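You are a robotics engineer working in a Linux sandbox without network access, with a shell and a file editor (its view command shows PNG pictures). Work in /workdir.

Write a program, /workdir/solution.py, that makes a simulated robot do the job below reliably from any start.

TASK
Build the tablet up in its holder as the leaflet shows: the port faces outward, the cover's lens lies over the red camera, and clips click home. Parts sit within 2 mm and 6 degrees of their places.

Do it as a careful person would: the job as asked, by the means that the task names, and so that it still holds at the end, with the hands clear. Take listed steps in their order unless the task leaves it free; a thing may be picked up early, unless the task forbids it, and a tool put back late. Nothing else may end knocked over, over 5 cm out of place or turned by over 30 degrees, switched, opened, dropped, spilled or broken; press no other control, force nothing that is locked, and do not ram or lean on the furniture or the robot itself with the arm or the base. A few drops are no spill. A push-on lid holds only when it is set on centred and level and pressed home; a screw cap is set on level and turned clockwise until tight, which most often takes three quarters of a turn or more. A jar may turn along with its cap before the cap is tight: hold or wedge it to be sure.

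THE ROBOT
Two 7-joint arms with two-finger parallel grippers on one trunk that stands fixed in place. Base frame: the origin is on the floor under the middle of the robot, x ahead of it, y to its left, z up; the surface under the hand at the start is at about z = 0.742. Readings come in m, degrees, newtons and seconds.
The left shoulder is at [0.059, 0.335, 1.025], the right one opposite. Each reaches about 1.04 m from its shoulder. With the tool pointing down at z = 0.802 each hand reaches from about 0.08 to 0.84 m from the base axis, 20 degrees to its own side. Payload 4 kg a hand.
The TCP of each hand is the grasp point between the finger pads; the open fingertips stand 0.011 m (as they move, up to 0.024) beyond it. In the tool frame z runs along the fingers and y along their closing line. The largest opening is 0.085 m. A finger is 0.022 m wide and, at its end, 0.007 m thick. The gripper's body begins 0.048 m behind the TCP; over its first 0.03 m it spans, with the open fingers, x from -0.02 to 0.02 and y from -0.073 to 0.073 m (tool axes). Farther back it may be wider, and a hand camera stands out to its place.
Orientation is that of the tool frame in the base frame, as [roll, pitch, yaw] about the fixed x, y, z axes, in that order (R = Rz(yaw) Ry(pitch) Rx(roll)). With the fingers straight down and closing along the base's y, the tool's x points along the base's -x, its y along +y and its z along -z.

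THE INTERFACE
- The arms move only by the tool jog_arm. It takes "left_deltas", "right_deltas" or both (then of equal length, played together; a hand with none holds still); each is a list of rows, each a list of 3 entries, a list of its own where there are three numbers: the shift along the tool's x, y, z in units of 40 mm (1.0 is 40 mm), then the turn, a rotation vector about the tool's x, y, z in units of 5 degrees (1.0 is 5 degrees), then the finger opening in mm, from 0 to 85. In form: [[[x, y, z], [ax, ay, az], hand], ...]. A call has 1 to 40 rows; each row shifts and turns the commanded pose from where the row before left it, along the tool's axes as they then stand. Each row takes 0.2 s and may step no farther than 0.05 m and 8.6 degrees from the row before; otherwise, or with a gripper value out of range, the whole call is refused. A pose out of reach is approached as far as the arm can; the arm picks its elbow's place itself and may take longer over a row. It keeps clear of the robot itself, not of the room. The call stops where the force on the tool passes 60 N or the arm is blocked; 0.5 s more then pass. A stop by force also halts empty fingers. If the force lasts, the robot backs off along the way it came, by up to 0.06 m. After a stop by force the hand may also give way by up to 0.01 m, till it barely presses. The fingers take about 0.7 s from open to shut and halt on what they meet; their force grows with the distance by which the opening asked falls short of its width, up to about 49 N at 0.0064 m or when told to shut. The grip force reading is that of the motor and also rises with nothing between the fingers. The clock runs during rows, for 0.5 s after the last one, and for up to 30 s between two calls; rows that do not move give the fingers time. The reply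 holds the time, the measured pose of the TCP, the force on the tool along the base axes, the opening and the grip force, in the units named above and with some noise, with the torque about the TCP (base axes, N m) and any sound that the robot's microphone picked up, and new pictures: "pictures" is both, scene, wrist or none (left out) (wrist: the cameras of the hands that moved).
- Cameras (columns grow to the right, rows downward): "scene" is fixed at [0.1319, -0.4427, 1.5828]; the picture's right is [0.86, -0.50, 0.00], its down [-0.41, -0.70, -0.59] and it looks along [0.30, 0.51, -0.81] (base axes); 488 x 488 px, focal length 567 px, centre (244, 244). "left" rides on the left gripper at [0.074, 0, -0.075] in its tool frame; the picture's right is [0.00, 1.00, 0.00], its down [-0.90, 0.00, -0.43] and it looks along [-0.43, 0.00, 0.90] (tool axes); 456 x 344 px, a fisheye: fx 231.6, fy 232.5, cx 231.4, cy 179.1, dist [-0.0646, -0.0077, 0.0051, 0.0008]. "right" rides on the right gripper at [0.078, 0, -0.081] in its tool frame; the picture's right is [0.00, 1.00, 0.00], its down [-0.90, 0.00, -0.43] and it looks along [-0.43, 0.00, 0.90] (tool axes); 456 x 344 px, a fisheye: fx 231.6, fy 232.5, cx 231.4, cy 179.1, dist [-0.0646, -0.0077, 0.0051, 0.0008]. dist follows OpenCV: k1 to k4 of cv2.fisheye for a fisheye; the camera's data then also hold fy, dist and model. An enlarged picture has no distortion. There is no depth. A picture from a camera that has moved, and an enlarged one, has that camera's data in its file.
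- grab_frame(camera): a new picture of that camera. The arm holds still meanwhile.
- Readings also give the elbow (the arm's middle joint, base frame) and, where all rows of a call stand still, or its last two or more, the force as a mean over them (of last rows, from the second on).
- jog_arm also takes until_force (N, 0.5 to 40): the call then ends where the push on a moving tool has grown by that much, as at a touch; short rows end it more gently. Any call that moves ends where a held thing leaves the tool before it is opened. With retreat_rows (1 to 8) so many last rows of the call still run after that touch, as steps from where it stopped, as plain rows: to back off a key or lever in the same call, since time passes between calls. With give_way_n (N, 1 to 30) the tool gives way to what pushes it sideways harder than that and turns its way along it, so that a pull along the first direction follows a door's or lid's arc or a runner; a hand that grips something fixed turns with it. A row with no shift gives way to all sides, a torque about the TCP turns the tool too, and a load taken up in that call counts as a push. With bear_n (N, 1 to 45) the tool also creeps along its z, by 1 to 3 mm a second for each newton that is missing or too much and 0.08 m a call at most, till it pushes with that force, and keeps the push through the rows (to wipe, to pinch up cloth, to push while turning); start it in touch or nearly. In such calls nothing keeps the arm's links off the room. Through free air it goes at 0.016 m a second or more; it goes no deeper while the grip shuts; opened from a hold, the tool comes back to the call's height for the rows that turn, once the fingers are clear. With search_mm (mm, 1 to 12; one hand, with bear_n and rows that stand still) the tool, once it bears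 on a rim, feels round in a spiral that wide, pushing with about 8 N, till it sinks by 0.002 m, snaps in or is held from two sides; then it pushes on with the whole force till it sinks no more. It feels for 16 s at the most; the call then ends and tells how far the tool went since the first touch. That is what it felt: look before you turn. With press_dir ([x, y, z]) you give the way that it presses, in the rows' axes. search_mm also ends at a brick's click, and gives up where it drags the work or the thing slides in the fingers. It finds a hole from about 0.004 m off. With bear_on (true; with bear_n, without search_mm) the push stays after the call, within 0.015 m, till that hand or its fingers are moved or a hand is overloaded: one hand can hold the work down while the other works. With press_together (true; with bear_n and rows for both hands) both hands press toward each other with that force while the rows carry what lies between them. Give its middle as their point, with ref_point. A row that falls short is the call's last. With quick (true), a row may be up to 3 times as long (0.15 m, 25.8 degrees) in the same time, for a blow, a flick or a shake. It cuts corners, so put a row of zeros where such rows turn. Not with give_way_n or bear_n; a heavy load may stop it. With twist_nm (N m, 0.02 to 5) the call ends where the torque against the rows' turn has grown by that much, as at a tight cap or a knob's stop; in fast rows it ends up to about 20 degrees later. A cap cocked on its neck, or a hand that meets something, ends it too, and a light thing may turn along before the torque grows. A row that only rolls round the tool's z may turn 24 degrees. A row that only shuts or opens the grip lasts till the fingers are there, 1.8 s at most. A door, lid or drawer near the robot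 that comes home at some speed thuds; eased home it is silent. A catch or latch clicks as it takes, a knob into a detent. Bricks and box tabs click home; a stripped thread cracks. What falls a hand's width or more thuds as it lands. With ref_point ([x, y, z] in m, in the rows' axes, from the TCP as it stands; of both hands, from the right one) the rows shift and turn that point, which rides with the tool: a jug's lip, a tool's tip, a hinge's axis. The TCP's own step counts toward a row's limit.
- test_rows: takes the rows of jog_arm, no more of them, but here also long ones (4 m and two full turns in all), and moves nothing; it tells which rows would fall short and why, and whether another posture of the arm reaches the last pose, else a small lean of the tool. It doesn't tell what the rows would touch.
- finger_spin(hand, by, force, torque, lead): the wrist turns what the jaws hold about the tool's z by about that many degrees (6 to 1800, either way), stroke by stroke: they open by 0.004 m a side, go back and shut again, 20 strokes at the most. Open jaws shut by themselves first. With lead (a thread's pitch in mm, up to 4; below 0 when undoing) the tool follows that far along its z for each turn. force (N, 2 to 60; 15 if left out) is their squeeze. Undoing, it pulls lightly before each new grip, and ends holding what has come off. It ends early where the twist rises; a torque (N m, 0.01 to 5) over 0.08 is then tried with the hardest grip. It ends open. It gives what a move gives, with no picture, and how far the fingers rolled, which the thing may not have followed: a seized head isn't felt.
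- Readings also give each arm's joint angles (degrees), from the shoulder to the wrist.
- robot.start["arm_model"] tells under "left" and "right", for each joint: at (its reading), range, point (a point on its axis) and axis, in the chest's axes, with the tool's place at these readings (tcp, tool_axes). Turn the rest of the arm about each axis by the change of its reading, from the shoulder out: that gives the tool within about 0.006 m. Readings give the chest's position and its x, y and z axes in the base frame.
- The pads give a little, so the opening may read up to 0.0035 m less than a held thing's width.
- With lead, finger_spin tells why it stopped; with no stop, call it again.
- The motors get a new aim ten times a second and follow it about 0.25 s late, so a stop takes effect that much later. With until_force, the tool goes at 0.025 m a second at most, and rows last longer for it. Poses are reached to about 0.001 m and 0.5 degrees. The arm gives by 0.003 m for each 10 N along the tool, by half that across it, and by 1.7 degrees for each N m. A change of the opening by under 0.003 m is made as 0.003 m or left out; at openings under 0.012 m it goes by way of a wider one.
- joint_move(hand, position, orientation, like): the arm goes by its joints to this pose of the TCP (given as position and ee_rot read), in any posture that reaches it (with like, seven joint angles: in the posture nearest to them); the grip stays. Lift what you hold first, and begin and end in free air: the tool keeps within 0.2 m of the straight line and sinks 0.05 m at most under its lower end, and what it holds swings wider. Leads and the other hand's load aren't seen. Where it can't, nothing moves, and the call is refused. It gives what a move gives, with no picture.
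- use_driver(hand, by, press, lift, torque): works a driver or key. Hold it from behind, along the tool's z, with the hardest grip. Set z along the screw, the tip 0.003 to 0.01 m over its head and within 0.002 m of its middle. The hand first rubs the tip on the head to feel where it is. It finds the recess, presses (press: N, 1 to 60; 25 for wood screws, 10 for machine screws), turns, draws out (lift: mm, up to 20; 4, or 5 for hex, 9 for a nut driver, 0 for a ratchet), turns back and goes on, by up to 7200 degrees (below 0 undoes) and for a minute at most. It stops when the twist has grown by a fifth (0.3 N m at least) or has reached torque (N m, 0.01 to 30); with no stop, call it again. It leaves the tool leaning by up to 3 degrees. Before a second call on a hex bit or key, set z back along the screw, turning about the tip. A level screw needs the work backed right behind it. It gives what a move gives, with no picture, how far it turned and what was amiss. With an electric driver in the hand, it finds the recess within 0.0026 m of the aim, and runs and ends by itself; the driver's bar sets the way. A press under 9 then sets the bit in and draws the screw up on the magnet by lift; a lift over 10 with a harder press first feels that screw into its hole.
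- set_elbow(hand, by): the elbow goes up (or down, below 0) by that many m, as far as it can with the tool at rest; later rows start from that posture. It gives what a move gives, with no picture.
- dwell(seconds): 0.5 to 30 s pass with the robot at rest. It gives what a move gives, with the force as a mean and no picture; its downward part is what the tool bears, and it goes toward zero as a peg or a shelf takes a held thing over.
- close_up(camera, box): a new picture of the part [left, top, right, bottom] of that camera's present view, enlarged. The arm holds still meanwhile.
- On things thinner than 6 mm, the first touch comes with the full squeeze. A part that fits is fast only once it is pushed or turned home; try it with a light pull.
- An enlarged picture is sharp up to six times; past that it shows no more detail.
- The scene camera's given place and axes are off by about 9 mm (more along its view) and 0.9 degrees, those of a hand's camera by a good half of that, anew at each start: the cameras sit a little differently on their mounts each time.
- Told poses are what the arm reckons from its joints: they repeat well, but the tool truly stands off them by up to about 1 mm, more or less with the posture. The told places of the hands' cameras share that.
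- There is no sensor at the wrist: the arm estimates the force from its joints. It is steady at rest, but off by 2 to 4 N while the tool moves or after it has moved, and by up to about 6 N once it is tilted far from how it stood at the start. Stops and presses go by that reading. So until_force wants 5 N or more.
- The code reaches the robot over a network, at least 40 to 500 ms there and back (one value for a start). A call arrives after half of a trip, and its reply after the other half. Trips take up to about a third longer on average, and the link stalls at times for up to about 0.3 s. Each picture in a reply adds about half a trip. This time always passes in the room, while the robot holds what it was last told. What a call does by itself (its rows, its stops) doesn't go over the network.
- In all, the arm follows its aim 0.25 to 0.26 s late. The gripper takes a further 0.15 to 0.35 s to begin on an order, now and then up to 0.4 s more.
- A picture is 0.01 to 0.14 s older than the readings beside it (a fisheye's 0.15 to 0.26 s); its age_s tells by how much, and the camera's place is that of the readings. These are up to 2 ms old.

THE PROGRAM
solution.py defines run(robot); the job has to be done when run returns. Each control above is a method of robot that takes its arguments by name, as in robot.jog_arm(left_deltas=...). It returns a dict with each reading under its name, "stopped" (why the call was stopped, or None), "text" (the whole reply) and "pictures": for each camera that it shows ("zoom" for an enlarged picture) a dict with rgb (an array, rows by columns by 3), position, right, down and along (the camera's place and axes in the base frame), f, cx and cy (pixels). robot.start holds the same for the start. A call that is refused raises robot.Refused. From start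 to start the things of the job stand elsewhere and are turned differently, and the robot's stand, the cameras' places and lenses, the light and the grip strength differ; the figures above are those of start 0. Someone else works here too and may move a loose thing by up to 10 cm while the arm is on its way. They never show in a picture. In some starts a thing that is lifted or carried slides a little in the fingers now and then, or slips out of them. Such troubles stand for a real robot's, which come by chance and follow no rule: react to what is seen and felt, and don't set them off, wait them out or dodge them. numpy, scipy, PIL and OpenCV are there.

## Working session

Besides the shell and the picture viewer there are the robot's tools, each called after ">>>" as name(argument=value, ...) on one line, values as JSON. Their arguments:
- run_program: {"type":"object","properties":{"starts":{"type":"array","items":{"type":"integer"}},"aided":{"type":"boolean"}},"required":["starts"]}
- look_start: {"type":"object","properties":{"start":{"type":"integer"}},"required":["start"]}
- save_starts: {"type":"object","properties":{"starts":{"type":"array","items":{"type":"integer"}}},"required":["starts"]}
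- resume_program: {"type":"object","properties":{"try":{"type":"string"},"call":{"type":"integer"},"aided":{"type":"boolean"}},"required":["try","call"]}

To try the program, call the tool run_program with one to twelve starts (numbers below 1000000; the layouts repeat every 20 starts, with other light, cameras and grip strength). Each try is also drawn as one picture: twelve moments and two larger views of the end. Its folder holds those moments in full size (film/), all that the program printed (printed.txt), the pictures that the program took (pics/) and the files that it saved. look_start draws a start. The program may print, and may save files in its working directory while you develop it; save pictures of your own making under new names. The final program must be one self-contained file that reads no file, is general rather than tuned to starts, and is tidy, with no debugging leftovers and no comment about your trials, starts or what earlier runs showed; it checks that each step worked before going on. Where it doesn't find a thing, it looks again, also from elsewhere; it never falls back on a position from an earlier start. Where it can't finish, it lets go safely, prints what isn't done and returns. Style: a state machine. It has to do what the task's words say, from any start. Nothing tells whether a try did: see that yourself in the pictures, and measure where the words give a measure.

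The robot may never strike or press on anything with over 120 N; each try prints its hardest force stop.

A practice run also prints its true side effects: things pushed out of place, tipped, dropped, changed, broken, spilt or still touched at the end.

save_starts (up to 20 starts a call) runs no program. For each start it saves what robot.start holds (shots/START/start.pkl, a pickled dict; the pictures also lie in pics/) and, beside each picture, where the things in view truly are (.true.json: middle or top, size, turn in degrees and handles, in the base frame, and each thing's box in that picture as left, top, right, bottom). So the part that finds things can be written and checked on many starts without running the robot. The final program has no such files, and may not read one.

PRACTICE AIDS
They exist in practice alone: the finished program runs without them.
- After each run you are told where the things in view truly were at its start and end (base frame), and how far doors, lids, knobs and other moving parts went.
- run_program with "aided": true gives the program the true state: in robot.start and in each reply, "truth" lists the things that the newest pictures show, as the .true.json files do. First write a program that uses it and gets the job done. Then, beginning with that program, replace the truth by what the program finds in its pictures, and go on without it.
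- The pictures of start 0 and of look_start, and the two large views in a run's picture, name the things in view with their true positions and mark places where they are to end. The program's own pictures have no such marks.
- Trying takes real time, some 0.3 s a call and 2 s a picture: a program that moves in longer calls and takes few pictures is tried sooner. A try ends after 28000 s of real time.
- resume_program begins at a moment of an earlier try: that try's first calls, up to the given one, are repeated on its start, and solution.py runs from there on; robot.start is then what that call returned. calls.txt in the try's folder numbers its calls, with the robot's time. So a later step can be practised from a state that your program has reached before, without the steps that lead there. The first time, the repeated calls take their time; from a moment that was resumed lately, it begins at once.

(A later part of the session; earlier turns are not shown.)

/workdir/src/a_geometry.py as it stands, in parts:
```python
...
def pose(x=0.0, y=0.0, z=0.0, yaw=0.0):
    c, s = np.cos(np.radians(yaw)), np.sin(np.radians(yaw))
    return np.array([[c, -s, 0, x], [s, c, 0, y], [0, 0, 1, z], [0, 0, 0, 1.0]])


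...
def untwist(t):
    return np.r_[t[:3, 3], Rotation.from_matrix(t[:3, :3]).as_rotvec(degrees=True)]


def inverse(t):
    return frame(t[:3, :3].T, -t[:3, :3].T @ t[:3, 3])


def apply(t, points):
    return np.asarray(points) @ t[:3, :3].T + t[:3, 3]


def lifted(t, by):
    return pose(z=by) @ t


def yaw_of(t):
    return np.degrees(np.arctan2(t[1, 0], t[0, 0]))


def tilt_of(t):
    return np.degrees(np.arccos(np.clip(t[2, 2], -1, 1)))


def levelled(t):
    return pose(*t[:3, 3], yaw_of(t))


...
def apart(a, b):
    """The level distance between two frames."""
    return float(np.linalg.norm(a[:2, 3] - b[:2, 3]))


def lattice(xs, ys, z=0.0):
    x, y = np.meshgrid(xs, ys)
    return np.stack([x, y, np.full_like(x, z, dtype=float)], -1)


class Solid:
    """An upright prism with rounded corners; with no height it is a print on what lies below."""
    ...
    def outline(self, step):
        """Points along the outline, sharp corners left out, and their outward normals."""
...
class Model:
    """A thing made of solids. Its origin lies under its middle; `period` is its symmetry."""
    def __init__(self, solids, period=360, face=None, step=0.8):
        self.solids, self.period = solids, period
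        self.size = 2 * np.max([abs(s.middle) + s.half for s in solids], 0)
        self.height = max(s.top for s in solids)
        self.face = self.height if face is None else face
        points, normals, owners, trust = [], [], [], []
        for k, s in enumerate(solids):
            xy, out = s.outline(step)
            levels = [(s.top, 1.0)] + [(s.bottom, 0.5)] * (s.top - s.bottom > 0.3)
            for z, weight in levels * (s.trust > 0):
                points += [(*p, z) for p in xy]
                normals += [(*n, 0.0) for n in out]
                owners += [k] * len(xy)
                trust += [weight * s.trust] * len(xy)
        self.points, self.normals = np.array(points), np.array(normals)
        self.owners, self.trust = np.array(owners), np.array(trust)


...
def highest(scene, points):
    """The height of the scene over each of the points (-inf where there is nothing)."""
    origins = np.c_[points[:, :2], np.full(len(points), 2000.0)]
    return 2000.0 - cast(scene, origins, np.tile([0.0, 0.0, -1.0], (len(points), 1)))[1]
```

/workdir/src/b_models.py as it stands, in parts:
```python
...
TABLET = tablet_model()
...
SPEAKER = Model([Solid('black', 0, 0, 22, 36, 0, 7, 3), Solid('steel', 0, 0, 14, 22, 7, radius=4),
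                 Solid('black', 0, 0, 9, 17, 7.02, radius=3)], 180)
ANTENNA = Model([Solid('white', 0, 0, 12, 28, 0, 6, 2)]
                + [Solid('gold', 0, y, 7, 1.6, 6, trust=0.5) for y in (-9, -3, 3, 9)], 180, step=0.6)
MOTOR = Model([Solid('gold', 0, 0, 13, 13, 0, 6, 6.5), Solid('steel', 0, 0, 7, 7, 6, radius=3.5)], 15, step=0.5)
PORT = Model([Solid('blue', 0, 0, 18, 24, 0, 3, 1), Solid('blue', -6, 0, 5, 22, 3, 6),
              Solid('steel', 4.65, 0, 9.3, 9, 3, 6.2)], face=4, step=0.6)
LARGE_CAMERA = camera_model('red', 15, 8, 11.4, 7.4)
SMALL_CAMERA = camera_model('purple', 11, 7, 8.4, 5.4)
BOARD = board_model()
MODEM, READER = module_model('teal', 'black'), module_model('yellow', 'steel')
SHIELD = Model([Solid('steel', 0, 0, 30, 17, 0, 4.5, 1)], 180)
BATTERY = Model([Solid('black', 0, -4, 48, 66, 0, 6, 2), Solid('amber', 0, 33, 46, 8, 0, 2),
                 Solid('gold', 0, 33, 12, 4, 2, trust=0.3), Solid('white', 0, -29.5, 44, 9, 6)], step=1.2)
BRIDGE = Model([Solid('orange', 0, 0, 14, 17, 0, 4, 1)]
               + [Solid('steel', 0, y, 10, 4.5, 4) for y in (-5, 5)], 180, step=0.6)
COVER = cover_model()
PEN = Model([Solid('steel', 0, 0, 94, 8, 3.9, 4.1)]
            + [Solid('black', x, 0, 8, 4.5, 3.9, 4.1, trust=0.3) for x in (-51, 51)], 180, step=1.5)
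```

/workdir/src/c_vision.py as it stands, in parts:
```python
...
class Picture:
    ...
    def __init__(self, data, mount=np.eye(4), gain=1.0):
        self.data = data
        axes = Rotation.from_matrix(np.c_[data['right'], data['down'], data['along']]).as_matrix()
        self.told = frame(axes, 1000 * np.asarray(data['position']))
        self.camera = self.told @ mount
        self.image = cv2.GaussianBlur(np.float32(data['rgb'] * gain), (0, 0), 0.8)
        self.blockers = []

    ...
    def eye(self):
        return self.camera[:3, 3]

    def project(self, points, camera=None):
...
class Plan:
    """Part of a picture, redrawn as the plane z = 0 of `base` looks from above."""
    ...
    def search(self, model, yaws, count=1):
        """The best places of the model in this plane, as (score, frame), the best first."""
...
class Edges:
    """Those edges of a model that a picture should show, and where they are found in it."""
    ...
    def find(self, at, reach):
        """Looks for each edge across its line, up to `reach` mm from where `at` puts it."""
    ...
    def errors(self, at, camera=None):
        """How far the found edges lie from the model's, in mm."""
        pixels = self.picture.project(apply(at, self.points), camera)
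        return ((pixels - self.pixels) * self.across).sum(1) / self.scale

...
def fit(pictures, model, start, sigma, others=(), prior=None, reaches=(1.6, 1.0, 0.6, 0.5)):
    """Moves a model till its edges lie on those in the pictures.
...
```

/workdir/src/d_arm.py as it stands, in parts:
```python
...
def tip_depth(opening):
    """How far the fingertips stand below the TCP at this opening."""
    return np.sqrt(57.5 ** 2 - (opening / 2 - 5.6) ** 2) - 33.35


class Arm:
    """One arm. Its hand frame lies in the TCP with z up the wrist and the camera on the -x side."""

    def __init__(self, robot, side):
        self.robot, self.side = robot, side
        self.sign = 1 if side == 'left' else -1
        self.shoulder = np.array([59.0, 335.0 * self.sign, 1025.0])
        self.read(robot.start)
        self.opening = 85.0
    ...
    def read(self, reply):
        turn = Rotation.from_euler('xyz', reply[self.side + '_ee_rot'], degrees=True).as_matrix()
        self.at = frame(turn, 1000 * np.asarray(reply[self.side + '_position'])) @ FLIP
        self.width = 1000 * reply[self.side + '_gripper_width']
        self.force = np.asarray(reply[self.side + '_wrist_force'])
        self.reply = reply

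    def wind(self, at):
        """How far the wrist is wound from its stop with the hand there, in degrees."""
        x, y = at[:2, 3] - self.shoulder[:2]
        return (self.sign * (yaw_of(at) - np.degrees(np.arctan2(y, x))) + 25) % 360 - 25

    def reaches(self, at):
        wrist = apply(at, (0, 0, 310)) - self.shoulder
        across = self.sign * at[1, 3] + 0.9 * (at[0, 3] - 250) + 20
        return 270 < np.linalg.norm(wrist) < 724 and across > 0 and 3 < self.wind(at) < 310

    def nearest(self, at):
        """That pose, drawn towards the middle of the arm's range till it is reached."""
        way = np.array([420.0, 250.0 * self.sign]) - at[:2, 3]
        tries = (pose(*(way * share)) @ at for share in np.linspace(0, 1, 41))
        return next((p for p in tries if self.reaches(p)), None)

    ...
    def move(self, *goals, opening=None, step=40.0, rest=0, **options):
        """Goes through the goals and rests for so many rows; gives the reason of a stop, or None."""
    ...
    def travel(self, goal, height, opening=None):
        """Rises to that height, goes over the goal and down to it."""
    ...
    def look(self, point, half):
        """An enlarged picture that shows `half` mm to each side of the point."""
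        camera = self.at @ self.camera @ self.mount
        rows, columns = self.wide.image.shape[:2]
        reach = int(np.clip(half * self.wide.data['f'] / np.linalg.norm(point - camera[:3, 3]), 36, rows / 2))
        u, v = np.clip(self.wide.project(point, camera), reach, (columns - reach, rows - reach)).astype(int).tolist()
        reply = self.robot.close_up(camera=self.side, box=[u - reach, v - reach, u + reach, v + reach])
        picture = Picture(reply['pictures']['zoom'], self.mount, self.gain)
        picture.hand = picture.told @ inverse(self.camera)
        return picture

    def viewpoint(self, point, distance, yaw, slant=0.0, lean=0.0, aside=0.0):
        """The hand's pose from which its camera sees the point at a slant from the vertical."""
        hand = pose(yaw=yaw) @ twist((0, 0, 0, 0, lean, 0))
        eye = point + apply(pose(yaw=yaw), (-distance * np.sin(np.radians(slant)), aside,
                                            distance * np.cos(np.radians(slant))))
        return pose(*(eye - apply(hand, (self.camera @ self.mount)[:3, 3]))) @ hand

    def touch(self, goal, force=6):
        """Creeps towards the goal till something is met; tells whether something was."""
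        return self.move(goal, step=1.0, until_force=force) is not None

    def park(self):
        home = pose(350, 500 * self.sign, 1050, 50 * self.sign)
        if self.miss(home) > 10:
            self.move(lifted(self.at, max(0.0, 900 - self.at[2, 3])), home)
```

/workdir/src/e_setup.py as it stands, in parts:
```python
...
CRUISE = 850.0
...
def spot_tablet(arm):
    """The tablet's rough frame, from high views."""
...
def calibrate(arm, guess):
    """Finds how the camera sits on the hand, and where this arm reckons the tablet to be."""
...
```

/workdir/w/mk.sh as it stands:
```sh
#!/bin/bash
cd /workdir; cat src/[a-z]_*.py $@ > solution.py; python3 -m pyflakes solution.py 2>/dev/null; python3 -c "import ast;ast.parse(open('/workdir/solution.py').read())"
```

```bash
cd /workdir; df -h . | tail -1; cat >> src/b_models.py <<'EOF'


class Part:
    """A step of the leaflet: what goes where in the tablet, and how it may be gripped.

    `widths` are its widths across x and y (None where it is not gripped that way),
    `rim` the height of the gripped faces, `drop` how far it may fall into its place.
    """

    def __init__(self, name, model, slot, widths, rim, drop=0.0, lowest=1.2):
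        self.name, self.model, self.slot = name, model, pose(*slot)
        self.widths, self.rim, self.drop, self.lowest = widths, rim, drop, lowest


PARTS = [
    Part('left speaker', SPEAKER, (-81, -30, 0), (22, 36), 7),
    Part('right speaker', SPEAKER, (81, -30, 0), (22, 36), 7),
    Part('large camera', LARGE_CAMERA, (-78, 42, 0), (15, 15), 6.5),
    Part('antenna', ANTENNA, (-83, 10, 0), (12, 28), 6),
    Part('small camera', SMALL_CAMERA, (64.5, 45, 0), (11, 11), 5.5),
    Part('port board', PORT, (85, 33, 0), (18, 22), 6),
    Part('vibration motor', MOTOR, (81, 5, 0), (13, 13), 6),
    Part('main board', BOARD, (0, 39, 0), (None, 30), 1.8, drop=3.5, lowest=0.0),
    Part('modem', MODEM, (31.3, 44.5, 1.8), (18, 13), 4.6),
    Part('card reader', READER, (-31.3, 44.5, 1.8), (18, 13), 4.6),
    Part('shield can', SHIELD, (0, 42, 1.8), (30, 17), 4.5),
    Part('left battery', BATTERY, (-33, -18, 0), (48, None), 6),
    Part('right battery', BATTERY, (33, -18, 0), (48, None), 6),
    Part('left bridge', BRIDGE, (-33, 21.5, 2), (14, 17), 4),
    Part('right bridge', BRIDGE, (33, 21.5, 2), (14, 17), 4),
    Part('cover', COVER, (0, 0, 3), (None, 28), 22, lowest=12),
    Part('pen', PEN, (0, -42, 12), (None, 8), 8),
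]
EOF
python3 - <<'EOF'
s=open('/workdir/src/d_arm.py').read()
s=s.replace('''class Arm:''','''def fingers(opening):
    low = -tip_depth(opening)
    return Model([Solid('finger', 0, side * (opening + thick) / 2, 23, thick + 0.4, low + rise, 50, trust=0)
                  for side in (-1, 1) for thick, rise in ((7.5, 0), (16, 16))])


def pads(narrow, wide, margin=0.8):
    """Points of the hand's frame that the fingertips sweep between two openings."""
    xs = np.linspace(-11 - margin, 11 + margin, 20)
    ys = np.linspace(narrow / 2 + 0.3, wide / 2 + 7 + margin, 10)
    return lattice(xs, np.r_[ys, -ys]).reshape(-1, 3)


def headroom(scene, at, points):
    """How far the scene rises above these points of a frame, at the most."""
    points = apply(at, points)
    return (highest(scene, points) - points[:, 2]).max()


class Arm:''')
s=s.replace('''        picture.hand = picture.told @ inverse(self.camera)
''','''        picture.hand = picture.told @ inverse(self.camera)
        picture.blockers = [(fingers(self.width), picture.hand)]
''')
open('/workdir/src/d_arm.py','w').write(s)
s=open('/workdir/src/e_setup.py').read()
s=''.join(l for l in s.splitlines(True) if 'print(' not in l)
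open('/workdir/src/e_setup.py','w').write(s)
EOF
cat > w/devtools.py <<'EOF'

import pickle, time, base64, zlib
np.set_printoptions(suppress=True,precision=2,linewidth=160)
class Rec:
    def __init__(s,robot):
        s.r=robot; s.start=robot.start; s.Refused=robot.Refused; s.n=0; s.log=[]; s.shots=[]
    def __getattr__(s,name):
        f=getattr(s.r,name)
        def g(**kw):
            r=f(**kw); s.n+=1
            for l in r['text'].split('\n'):
                if any(w in l.lower() for w in ('sound','click','thud','hear','microph')): print('   [%d] %s'%(s.n,l[:200]))
            return r
        return g
SHOTS=[]
def shot(tag,pic,model,at,others=(),half=None):
    e=Edges(pic,model,at,others); e.find(at,0.5); k=2
    im=cv2.resize(np.clip(pic.image*1.2,0,255).astype(np.uint8),None,fx=k,fy=k,interpolation=cv2.INTER_CUBIC)
    if len(e.points):
        for p,er,w,t in zip(pic.project(apply(at,e.points)),e.errors(at),e.weight,e.trust):
            good=abs(er)<max(0.3,0.7/e.scale) and w>0.2*t
            cv2.circle(im,tuple(int(v) for v in ((p*k-0.5)*16)),22,(0,255,0) if good else (255,0,255),-1,cv2.LINE_AA,4)
    im=cv2.resize(im,(456,456),interpolation=cv2.INTER_AREA)
    cv2.putText(im,'%d %s'%(len(SHOTS),tag),(4,16),0,0.55,(255,255,0),1,cv2.LINE_AA)
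    cv2.imwrite('shot%03d.jpg'%len(SHOTS),im[...,::-1]); 
    SHOTS.append(dict(tag=tag,data={k:v for k,v in pic.data.items() if k!='rgb'},png=cv2.imencode('.png',pic.data['rgb'][...,::-1])[1],camera=pic.camera,gain=pic.gain,at=at,hand=getattr(pic,'hand',None),width=getattr(pic,'width',None),
        model=NAME(model),others=[(NAME(m),a) for m,a in others]))
def NAME(m): return next((k for k,v in globals().items() if v is m),None)
def dump(): pickle.dump(SHOTS,open('shots.pkl','wb'))
EOF
sed -i 's/        self.data = data$/        self.data, self.gain = data, gain/' src/c_vision.py
sed -i 's/^        picture.blockers = \[(fingers(self.width), picture.hand)\]/&\n        picture.width = self.width/' src/d_arm.py
python3 - <<'EOF'
s=open('/workdir/src/a_geometry.py').read()
s=s.replace("self.points, self.normals = np.array(points), np.array(normals)","self.points, self.normals = np.reshape(points, (-1, 3)), np.reshape(normals, (-1, 3))")
open('/workdir/src/a_geometry.py','w').write(s)
EOF
cat > w/x2.py <<'EOF'

def survey(arm):
    pics=[]
    for x,y in ((615,100),(615,300),(365,300),(365,100)):
        P=np.array([x,y*arm.sign,746.])
        arm.travel(arm.nearest(arm.viewpoint(P,310,8*arm.sign,8)),CRUISE,opening=85)
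        pics.append((P,arm.look(P,140)))
    return pics

def candidates(views,m,tablet):
    found=[]; den=1.4 if m.size.max()<40 else 0.8 if m.size.max()<150 else 0.5
    for P,p in views:
        pl=Plan(p,pose(*P[:2],742+m.face),150,den)
        step=min(15,np.degrees(3/den/m.size.max()*2))
        found+=pl.search(m,np.arange(0,m.period,step),3)
    found.sort(key=lambda f:-f[0]); keep=[]
    for f in found:
        if all(apart(f[1],g[1])>8 for g in keep) and (abs((inverse(tablet)@f[1])[:2,3])>(110,70)).any(): keep.append(f)
    return keep

def plan(part,at,arms,built,loose):
    best=None
    for axis,width in enumerate(part.widths):
        if width is None: continue
        for flip in (0,180):
            for off in (0,-2.5,2.5,-5,5):
                g=pose(yaw=90-90*axis+flip)@pose(off)
                for turn in range(0,360,max(90,part.model.period)):
                    src=at@pose(yaw=turn)
                    need0=headroom(loose+[(TABLET,arms[0].tablet)],src@g,pads(width,width+7))
                    need1=headroom([(TABLET,np.eye(4))]+built,part.slot@g,pads(width,width+3.5))-part.drop
                    h=max(part.lowest,need0+0.8,need1+0.6)
                    grip=lifted(g,h+tip_depth(width))
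                    for arm in arms:
                        a,b=src@grip,arm.tablet@part.slot@grip
                        if not all(arm.reaches(lifted(p,dz)) for p in (a,b) for dz in (0,70)): continue
                        if apply(a,(-74,0,0))[0]>max(arm.tablet[0,3]+140,a[0,3]+10): continue
                        cost=-min(part.rim-h,3.5)+0.08*abs(off)+0.02*width+0.001*(arm.wind(a)+arm.wind(b))+0.001*sum(np.linalg.norm(p[:2,3]-arm.shoulder[:2]) for p in (a,b))
                        if best is None or cost<best[0]: best=(cost,arm,src,grip,width,h)
    return best

def err(arm,goal): return untwist(inverse(goal)@arm.at)

def run(robot):
    robot=Rec(robot)
    try: work(robot)
    finally: dump()

def work(robot):
    arms=[Arm(robot,s) for s in ('left','right')]
    guess=None; views=[]
    for arm,other in (arms,arms[::-1]):
        other.park()
        if guess is None: guess=spot_tablet(arm)
        calibrate(arm,guess); guess=arm.tablet
        print(arm.side,arm.tablet[:3,3],yaw_of(arm.tablet),untwist(arm.mount),arm.gain)
        views+=survey(arm)
    pickle.dump({a.side:dict(mount=a.mount,gain=a.gain,tablet=a.tablet,camera=a.camera,survey=[p.data for _,p in views[4*i:4*i+4]]) for i,a in enumerate(arms)},open('survey.pkl','wb'))
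    where={}
    for part in PARTS:
        if part.model not in where: where[part.model]=[a for s,a in candidates(views,part.model,guess)][:sum(p.model is part.model for p in PARTS)]
    built=[]
    for part in PARTS[:NPARTS]:
        m=part.model; at=where[m].pop(0); loose=[(k,a) for k,v in where.items() for a in v]
        if m is BOARD: at=lifted(at,7)
        print('==',part.name,'call',robot.n)
        b=plan(part,at,arms,built,loose)
        if b is None: print('NO PLAN'); continue
        _,arm,at,grip,width,h=b
        [a for a in arms if a is not arm][0].park()
        half=np.linalg.norm(m.size)/2+8; mid=lambda a:apply(a,(0,0,m.face/2))
        arm.travel(arm.nearest(arm.viewpoint(mid(at),max(140,1.7*half),yaw_of(at@grip),0)),CRUISE,opening=width+7)
        p1=arm.look(mid(at),half)
        sc,a=Plan(p1,lifted(pose(*at[:3,3]),m.face),half+10,min(4,120/m.size.max())).search(m,yaw_of(at)+np.arange(-12,13,3))[0]
        a,q=fit([p1],m,a,(3,3,1,1,1,5))
        arm.travel(lifted(a@grip,22),0)
        p2=arm.look(mid(a),half)
        a2,q2=fit([p1,p2],m,a,(3,3,3,3,3,5))
        print(' found',round(sc,2),round(q,2),round(q2,2),a2[:3,3],round(yaw_of(a2),1),'tilt',round(tilt_of(a2),1),'shift',untwist(inverse(a)@a2),'grip',arm.side,untwist(grip)[[0,1,5]],'h',round(h,1))
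        shot(part.name+' top',p1,m,a2); shot('hover',p2,m,a2)
        at=levelled(a2); at[2,3]=min((742,740,749),key=lambda z:abs(z-at[2,3]))
        arm.move(lifted(at@grip,5),rest=2); e1=err(arm,lifted(at@grip,5))
        st=arm.move(at@grip,step=2,until_force=8,rest=2); print(' down',e1,err(arm,at@grip),st)
        arm.move(opening=width-5,rest=5); hand=arm.at; print(' closed',arm.width,arm.reply[arm.side+'_gripper_force'],arm.force,err(arm,at@grip))
        held=inverse(hand)@at; held[1,3]=0
        slot=arm.tablet@part.slot
        arm.travel(lifted(slot@inverse(held),10),CRUISE)
        others=[(k,arm.tablet@a) for k,a in built]
        p3=arm.look(mid(arm.at@held),half+20)
        a3,q3=fit([p3],m,p3.hand@held,(1,0.5,0.1,0.5,1,1.5))
        T,q4=fit([p3],TABLET,arm.tablet,(1,1,0.1,0.05,0.05,0.2),others=others+[(m,a3)])
        print(' held',round(q3,2),untwist(inverse(p3.hand@held)@a3),'tablet',round(q4,2),untwist(inverse(arm.tablet)@T),'w',arm.width)
        shot('held',p3,m,a3); shot('tablet',p3,TABLET,T,others+[(m,a3)])
        goal=T@part.slot@inverse(inverse(p3.hand)@a3)
        goal=pose(*goal[:3,3],yaw_of(goal))
        arm.move(lifted(goal,6),rest=2); e1=err(arm,lifted(goal,6))
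        arm.move(lifted(goal,4.5),rest=2); e2=err(arm,lifted(goal,4.5))
        st=arm.touch(lifted(goal,-5)); print(' place',e1,e2,err(arm,goal),st,arm.force)
        arm.move(opening=max(width+3.5,13),rest=4)
        arm.move(lifted(arm.at,25),rest=3)
        p4=arm.look(mid(slot),half+10)
        a4,q4=fit([p4],m,T@part.slot,(1,1,0.1,1,1,3),others=others)
        print(' set',round(q4,2),untwist(inverse(T@part.slot)@a4)); shot('set',p4,m,a4,others)
        built.append((m,part.slot))
        top=slot@pose(0,0,m.height+tip_depth(0)); top=pose(*top[:3,3],yaw_of(goal))
        arm.move(opening=0,rest=3); arm.move(lifted(top,5),rest=2)
        st=arm.touch(lifted(top,-5)); print(' press touch',err(arm,top),arm.force)
        for k in range(FORCES.get(part.name,5)):
            arm.move(lifted(arm.at,-2),rest=3); print('    ',round(err(arm,top)[2],2),arm.force[2],end='')
        print()
        arm.move(lifted(top,0),rest=2);arm.move(lifted(top,25),rest=2)
        arm.move(opening=width+20,rest=4)
        p4=arm.look(mid(slot),half+10)
        a4,q4=fit([p4],m,T@part.slot,(1,1,0.1,1,1,3),others=others)
        print(' pressed',round(q4,2),untwist(inverse(T@part.slot)@a4)); shot('pressed',p4,m,a4,others)
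    for a in arms: a.park()
NPARTS=8
FORCES={}
EOF
w/mk.sh w/devtools.py w/x2.py
```

```text
/dev/vda        252G  1.6G   80G   2% /
```

>>> run_program(starts=[3], aided=true)

```text
start 3: the program crashed; ended at 6 s after 3 calls; force stops 0; side effects: none; picture: runs/008_start3/film.png
truly, at the start (base frame, m): tablet speaker middle [0.375, -0.083, 0.745], turned -110.0 degrees; tablet speaker middle [0.587, 0.178, 0.745], turned -89.0 degrees; antenna block middle [0.292, 0.172, 0.745], turned 11.0 degrees; vibration motor middle [0.374, -0.149, 0.745], turned -88.0 degrees; charging port board middle [0.42, 0.061, 0.745], turned 128.0 degrees; large camera middle [0.351, 0.001, 0.746], turned 147.0 degrees; small camera middle [0.451, -0.092, 0.745], turned -142.0 degrees; tablet main board middle [0.44, -0.175, 0.751], turned -90.0 degrees; tablet battery middle [0.593, -0.127, 0.745], turned 162.0 degrees; tablet battery middle [0.688, -0.23, 0.743], turned -96.0 degrees; battery bridge middle [0.337, -0.24, 0.744], turned -164.0 degrees; battery bridge middle [0.302, -0.013, 0.744], turned 42.0 degrees; shield can middle [0.392, -0.197, 0.744], turned 147.0 degrees; card reader middle [0.493, -0.095, 0.744], turned 13.0 degrees; modem module middle [0.262, -0.056, 0.742], turned -10.0 degrees; tablet back cover middle [0.444, 0.229, 0.753], turned 4.0 degrees
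truly, at the end (base frame, m): tablet speaker middle [0.375, -0.083, 0.745], turned -110.0 degrees; tablet speaker middle [0.587, 0.178, 0.745], turned -89.0 degrees; antenna block middle [0.292, 0.172, 0.745], turned 11.0 degrees; vibration motor middle [0.374, -0.149, 0.745], turned -88.0 degrees; charging port board middle [0.42, 0.061, 0.745], turned 128.0 degrees; large camera middle [0.351, 0.001, 0.746], turned 147.0 degrees; small camera middle [0.451, -0.092, 0.745], turned -142.0 degrees; tablet main board middle [0.44, -0.175, 0.751], turned -90.0 degrees; tablet battery middle [0.593, -0.127, 0.745], turned 162.0 degrees; tablet battery middle [0.688, -0.23, 0.743], turned -96.0 degrees; battery bridge middle [0.337, -0.24, 0.744], turned -164.0 degrees; battery bridge middle [0.302, -0.013, 0.744], turned 42.0 degrees; shield can middle [0.392, -0.197, 0.744], turned 147.0 degrees; card reader middle [0.493, -0.095, 0.744], turned 13.0 degrees; modem module middle [0.262, -0.056, 0.742], turned -10.0 degrees; tablet back cover middle [0.444, 0.229, 0.753], turned 4.0 degrees
Traceback (most recent call last):
  File "solution.py", line 792, in run
    try: work(robot)
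         ~~~~^^^^^^^
  File "solution.py", line 800, in work
    if guess is None: guess=spot_tablet(arm)
                            ~~~~~~~~~~~^^^^^
  File "solution.py", line 666, in spot_tablet
    picture = arm.look(middle[:3, 3], 230)
  File "solution.py", line 631, in look
    picture.blockers = [(fingers(self.width), picture.hand)]
                         ~~~~~~~^^^^^^^^^^^^
  File "solution.py", line 527, in fingers
    return Model([Solid('finger', 0, side * (opening + thick) / 2, 23, thick + 0.4, low + rise, 50, trust=0)
  File "solution.py", line 135, in __init__
    levels = [(s.top, 1.0)] + [(s.bottom, 0.5)] * (s.top - s.bottom > 0.3)
                              ~~~~~~~~~~~~~~~~~~^~~~~~~~~~~~~~~~~~~~~~~~~~
TypeError: can't multiply sequence by non-int of type 'numpy.bool'
```

```bash
cd /workdir; python3 - <<'EOF'
s=open('/workdir/src/a_geometry.py').read()
s=s.replace('''            xy, out = s.outline(step)
            levels = [(s.top, 1.0)] + [(s.bottom, 0.5)] * (s.top - s.bottom > 0.3)
            for z, weight in levels * (s.trust > 0):
''','''            if not s.trust:
                continue
            xy, out = s.outline(step)
            for z, weight in [(s.top, 1.0), (s.bottom, 0.5)][:2 if s.top - s.bottom > 0.3 else 1]:
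''')
open('/workdir/src/a_geometry.py','w').write(s)
EOF
w/mk.sh w/devtools.py w/x2.py; cd w; python3 -c "
from lib import *
print(fingers(20.).size)"
```

```text
[23.  52.4]
```

>>> run_program(starts=[3], aided=true)

```text
start 3: the program ran to its end; ended at 570 s after 279 calls; force stops 0; side effects: none; picture: runs/009_start3/film.png
truly, at the start (base frame, m): tablet speaker middle [0.375, -0.083, 0.745], turned -110.0 degrees; tablet speaker middle [0.587, 0.178, 0.745], turned -89.0 degrees; antenna block middle [0.292, 0.172, 0.745], turned 11.0 degrees; vibration motor middle [0.374, -0.149, 0.745], turned -88.0 degrees; charging port board middle [0.42, 0.061, 0.745], turned 128.0 degrees; large camera middle [0.351, 0.001, 0.746], turned 147.0 degrees; small camera middle [0.451, -0.092, 0.745], turned -142.0 degrees; tablet main board middle [0.44, -0.175, 0.751], turned -90.0 degrees; tablet battery middle [0.593, -0.127, 0.745], turned 162.0 degrees; tablet battery middle [0.688, -0.23, 0.743], turned -96.0 degrees; battery bridge middle [0.337, -0.24, 0.744], turned -164.0 degrees; battery bridge middle [0.302, -0.013, 0.744], turned 42.0 degrees; shield can middle [0.392, -0.197, 0.744], turned 147.0 degrees; card reader middle [0.493, -0.095, 0.744], turned 13.0 degrees; modem module middle [0.262, -0.056, 0.742], turned -10.0 degrees; tablet back cover middle [0.444, 0.229, 0.753], turned 4.0 degrees
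truly, at the end (base frame, m): tablet speaker middle [0.49, -0.041, 0.757], turned -90.0 degrees; tablet speaker middle [0.489, 0.121, 0.757], turned -90.0 degrees; antenna block middle [0.529, 0.123, 0.757], turned -89.0 degrees; vibration motor middle [0.525, -0.04, 0.757], turned -88.0 degrees; charging port board middle [0.553, -0.044, 0.757], turned -90.0 degrees; large camera middle [0.561, 0.119, 0.758], turned -180.0 degrees; small camera middle [0.565, -0.024, 0.757], turned -180.0 degrees; tablet main board middle [0.439, -0.175, 0.751], turned -91.0 degrees; tablet battery middle [0.593, -0.127, 0.745], turned 162.0 degrees; tablet battery middle [0.688, -0.23, 0.743], turned -96.0 degrees; battery bridge middle [0.337, -0.24, 0.744], turned -164.0 degrees; battery bridge middle [0.302, -0.013, 0.744], turned 42.0 degrees; shield can middle [0.392, -0.197, 0.744], turned 147.0 degrees; card reader middle [0.493, -0.095, 0.744], turned 13.0 degrees; modem module middle [0.262, -0.056, 0.742], turned -10.0 degrees; tablet back cover middle [0.444, 0.229, 0.753], turned 4.0 degrees
   -0.42 11.3     -0.42 14.6
 pressed 0.91 [-0.6   0.03 -0.   -0.69 -0.26 -0.45]
== port board call 196
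 found 0.51 0.89 0.63 [420.14  60.44 739.35] 128.0 tilt 4.3 shift [ 0.38 -0.18 -0.15 -1.21 -3.87  0.15] grip right [0. 0. 0.] h 2.3
 down [ 0.55  0.13 -0.3   0.1  -0.   -0.27] [-0.06  0.48  0.4   0.1   0.    0.23] None
 closed 23.2 37.8 [ 1.6 -1.1  0.8] [ 0.15 -0.07  1.8   0.2   0.    0.23]
 held 0.59 [ 1.83 -0.37 -0.    0.   -0.23  2.09] tablet 0.81 [-0.41  0.12  0.   -0.   -0.    0.05] w 23.2
 place [-0.17  0.71  0.16  0.1  -0.2  -0.07] [ 0.55 -0.07 -0.44  0.1  -0.2  -0.07] [ 0.35  0.13  0.16 -0.1   0.3  -0.07] True [ 1.1 -0.2 -2.2]
 set 0.86 [ 0.08 -0.28  0.04  0.14 -0.95  0.02]
 press touch [ 0.35  0.26 -0.2   0.2  -0.1  -0.07] [-0.9 -1.6  2.9]
     -0.3 4.9     -0.4 8.1     -0.4 11.3     -0.4 15.3     -0.1 17.0
 pressed 0.91 [-0.16 -0.21  0.02 -0.12  1.87  0.07]
== vibration motor call 223
 found 0.78 0.93 0.86 [ 373.87 -149.58  741.85] -89.2 tilt 1.8 shift [ 0.02 -0.14 -0.11 -1.56 -1.03  1.37] grip right [ 0.  0. 90.] h 2.3
 down [ 0.03  0.28 -0.14 -0.1  -0.    0.01] [-0.58 -0.41  0.26 -0.1  -0.    0.01] None
 closed 12.4 27.6 [ 0.2 -2.6  1.3] [-0.38 -0.32  0.46 -0.1  -0.    0.01]
 held 0.86 [ 0.63  0.84 -0.01 -0.55 -0.89 -0.09] tablet 0.83 [-0.65  0.32  0.06  0.01 -0.02  0.16] w 12.4
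 place [ 0.08 -0.09  0.59  0.1   0.    0.07] [-0.42  0.31 -0.11 -0.2  -0.1  -0.33] [-0.12  0.31 -0.21 -0.2  -0.1  -0.33] True [-0.6 -2.2  0.1]
 set 0.92 [-0.25 -1.36 -0.02 -1.04  0.21 -3.55]
 press touch [ 0.15 -0.36 -0.12 -0.1   0.1  -0.03] [ 2.  -2.2  0. ]
     -0.12 3.0     -0.22 6.6     -0.22 10.2     -0.32 13.6     -0.32 17.1
 pressed 0.93 [ 0.05 -1.25 -0.02 -1.25  0.42 -3.96]
== main board call 250
 found 0.5 0.79 0.76 [ 440.   -174.96  749.83] -90.0 tilt 0.1 shift [ 0.27  0.02  0.37 -0.15  0.3  -0.01] grip right [0. 0. 0.] h 0.0
 down [ 0.04 -0.4  -0.28  0.1  -0.3  -0.01] [ 0.14  0.1   0.22  0.    0.1  -0.01] None
 closed 24.8 0.1 [ 0.7 -1.6  3.7] [-0.36  1.1   2.72  0.    0.2  -0.11]
 held 0.28 [-0.76  1.35  0.02  0.11 -1.96  0.68] tablet 0.69 [-0.56 -0.09  0.24 -0.02 -0.02  0.17] w 24.8
 place [ 0.04  0.61 -0.4  -0.    0.1   0.05] [ 0.35 -0.29  0.4  -0.    0.2   0.05] [ 0.35  0.11 -0.   -0.1   0.1   0.05] True [ 1.2 -3.2  1.5]
 set 0.38 [ 0.63 -0.06 -0.04 -0.32  0.17  0.03]
 press touch [-0.55  0.01 -3.6  -0.    0.1   0.05] [ 0.4 -1.2 -0.3]
     -3.7 3.3     -3.7 6.4     -3.7 9.5     -3.7 12.5     -3.7 15.5
 pressed 0.42 [ 0.86  0.06 -0.03 -0.22  0.07 -0.03]
```

```bash
cd /workdir; head -c 4200 runs/009_start3/printed.txt; cat > w/sh.py <<'EOF'
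import sys,glob,cv2,numpy as np
d=glob.glob(f'/workdir/runs/{sys.argv[1]}*')[0]; idx=[]
for a in sys.argv[4:]:
    idx+=list(range(int(a.split('-')[0]),int(a.split('-')[-1])+1))
cols,sz=int(sys.argv[2]),int(sys.argv[3])
ims=[cv2.resize(cv2.imread(f'{d}/shot{i:03d}.jpg'),(sz,sz),interpolation=cv2.INTER_AREA) for i in idx]
while len(ims)%cols: ims.append(0*ims[0])
cv2.imwrite('/workdir/w/a.png',np.vstack([np.hstack(ims[i:i+cols]) for i in range(0,len(ims),cols)]))
EOF
python3 w/sh.py 009 4 360 0-2 4 30-32 34 36-38 40 42-44 46
```

```text
left [520.05  39.68 753.86] -90.15537232352617 [-0.96  4.18  0.66  0.01  0.09 -0.12] [0.83 0.82 0.88]
right [520.08  39.67 753.93] -90.02188095132057 [-4.44  3.27 -4.72 -0.42 -0.36  0.02] [0.81 0.81 0.85]
== left speaker call 54
 found 0.86 0.94 0.5 [586.87 177.65 742.02] -88.9 tilt 1.2 shift [ 0.17 -0.07  0.21 -0.95 -0.75 -0.09] grip left [ 0.  0. 90.] h 3.1
 down [ 0.33 -0.05  0.   -0.2  -0.1  -0.05] [-0.48 -0.54  0.1  -0.2  -0.1  -0.05] None
 closed 22.0 31.5 [ 0.9 -0.3  3. ] [-0.18 -0.54  0.3  -0.1  -0.1  -0.05]
 held 0.8 [ 0.44  0.23  0.02 -0.48 -0.08 -0.13] tablet 0.75 [ 0.01  0.03  0.05  0.02  0.02 -0.03] w 22.0
 place [ 0.31 -0.01  0.09  0.    0.2  -0.1 ] [ 0.11 -0.01 -0.41  0.    0.2  -0.1 ] [ 0.21 -0.01  0.29 -0.3  -0.4  -0.11] True [2.  0.6 0.5]
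 set 0.88 [0.12 0.15 0.05 0.61 0.35 0.23]
 press touch [ 0.23 -0.27  0.02  0.    0.2  -0.1 ] [1.  1.3 1.8]
     -0.08 4.9     -0.18 9.2     -0.18 13.2     -0.18 17.1     -0.18 21.1
 pressed 0.85 [-0.14 -0.42  0.04  0.6   0.21  0.14]
== right speaker call 83
 found 0.85 0.94 0.94 [375.24 -83.3  741.57] -109.9 tilt 0.4 shift [ 0.07 -0.04 -0.12 -0.48 -0.09 -0.03] grip right [ 0.  0. 90.] h 3.1
 down [-0.33  0.51 -0.5   0.1  -0.1  -0.05] [ 0.69  0.03  0.6   0.1  -0.1  -0.05] None
 closed 22.0 32.3 [ 0.5 -2.5 -1.7] [ 0.54 -0.13 -0.2   0.1  -0.1  -0.05]
 held 0.79 [ 0.53 -0.16  0.01 -0.25 -0.01  0.  ] tablet 0.8 [ 0.09 -0.09  0.07  0.03 -0.03  0.02] w 22.0
 place [ 0.45  0.24 -0.11 -0.2  -0.2  -0.04] [-0.05 -0.06 -0.01 -0.2  -0.2  -0.04] [ 0.24  0.44 -0.21 -0.    0.2   0.06] True [ 0.4 -1.5  0.3]
 set 0.82 [-0.59 -0.41  0.02 -0.73 -0.01  0.15]
 press touch [-0.05  0.72 -0.04 -0.    0.2   0.06] [ 1.8 -0.1 -0.2]
     -0.04 3.0     -0.04 6.5     -0.14 10.6     -0.14 14.1     -0.14 18.0
 pressed 0.91 [-0.43 -0.64  0.03 -0.66  0.11  0.03]
== large camera call 111
 found 0.79 1.0 0.91 [350.22   0.31 741.72] -122.9 tilt 3.2 shift [ 0.28 -0.31 -0.14 -2.61 -1.64 -0.19] grip left [ 0.  0. 90.] h 2.3
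 down [-0.34  0.12 -0.22  0.1   0.2  -0.01] [ 0.5   0.3  -0.02 -0.2  -0.2  -0.01] None
 closed 14.8 27.7 [1.7 1.4 0.9] [ 0.41  0.25 -0.02 -0.2  -0.2  -0.01]
 held 0.77 [ 0.47  0.51 -0.04 -0.23 -0.   -0.07] tablet 0.9 [-0.23 -0.19  0.01  0.   -0.   -0.04] w 14.8
 place [ 0.58 -0.53  0.39 -0.1  -0.2   0.04] [-0.52 -0.14 -0.11 -0.1  -0.2   0.04] [-0.02 -0.34  0.29  0.4   0.    0.04] True [ 2.7 -0.2  1.4]
 set 0.82 [-0.2  -0.63 -0.01 -0.59 -0.06  0.34]
 press touch [ 0.54 -0.07  0.04  0.1   0.    0.04] [-0.4  0.6  0.7]
     -0.06 3.3     -0.16 6.7     -0.26 10.0     -0.36 13.7     -0.36 17.0
 pressed 0.82 [-0.21 -0.46 -0.   -0.71  0.07  0.22]
== antenna call 140
 found 0.67 0.99 0.73 [292.14 172.14 740.11] 10.9 tilt 0.4 shift [-0.15 -0.04 -1.03  0.13  0.81 -0.05] grip left [ 0.  0. 90.] h 3.1
 down [-0.36 -0.61  0.15 -0.2   0.1   0.13] [-0.64  0.06  0.25 -0.1  -0.3   0.03] None
 closed 12.1 32.6 [-0.3 -0.1  1.2] [-0.62  0.16  0.15 -0.1  -0.3   0.03]
 held 0.89 [ 0.44  1.31  0.07  0.64  0.05 -1.27] tablet 0.84 [-0.26 -0.17  0.02  0.01 -0.    0.  ] w 12.1
 place [-0.26 -0.09  0.08  0.1  -0.1  -0.35] [ 0.24  0.1  -0.02  0.1  -0.1   0.15] [ 1.04 -0.22 -0.62 -0.1   0.4   0.15] True [0.6 1.2 1.4]
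 set 0.97 [ 0.58 -0.43  0.02 -0.9  -1.39  1.01]
 press touch [ 0.42 -0.07 -0.06  0.1  -0.1  -0.35] [ 2.  -0.3  1.9]
     -0.16 5.4     -0.16 9.2     -0.26 12.9     -0.26 16.5     -0.36 20.3
 pressed 0.99 [ 0.22 -0.62  0.02 -0.77 -1.47  1.09]
== small camera call 167
 found 0.78 1.0 0.92 [451.02 -91.94 742.04] -52.2 tilt 1.6 shift [-0.11 -0.17  0.22 -0.86  1.11 -0.16] grip right [0. 0. 0.] h 3.1
 down [-0.06  0.15 -0.75 -0.2   0.2   0.06] [-0.47  0.6   0.35  0.3   0.1   0.16] None
 closed 10.8 30.3 [ 1.4 -1.1  0.6] [-0.43  0.82  0.65  0.4   0.    0.06]
 held 0.4 [ 0.67 -0.87  0.01  0.01  0.12  0.87] tablet 0.69 [-0.11 -0.27  0.03  0.   -0.01  0.09] w 10.8
 place [ 0.18 -0.18 -0.15  0.3  -0.1  -0.15] [-0.82 -0.39  0.25 -0.1  -0.2  -0.15] [-0.52 -0.19 -0.05 -0.3   0.2  -0.15] True [ 0.6 -2.3 -1.5]
 set 0.81 [-0.87  0.3  -0.01 -0.28  0.43 -1.15]
 press touch [ 0.05 -0.16 -0.12 -0.2  -0.3  -0.05] [ 0.5 -2.3  0. ]
     -0.22 1.9     -0.22 5.2     -0.32 8.5     -0.42 11.3     -0.42 14.6
 pressed 0.91 [-0.6   0.03 -0
```

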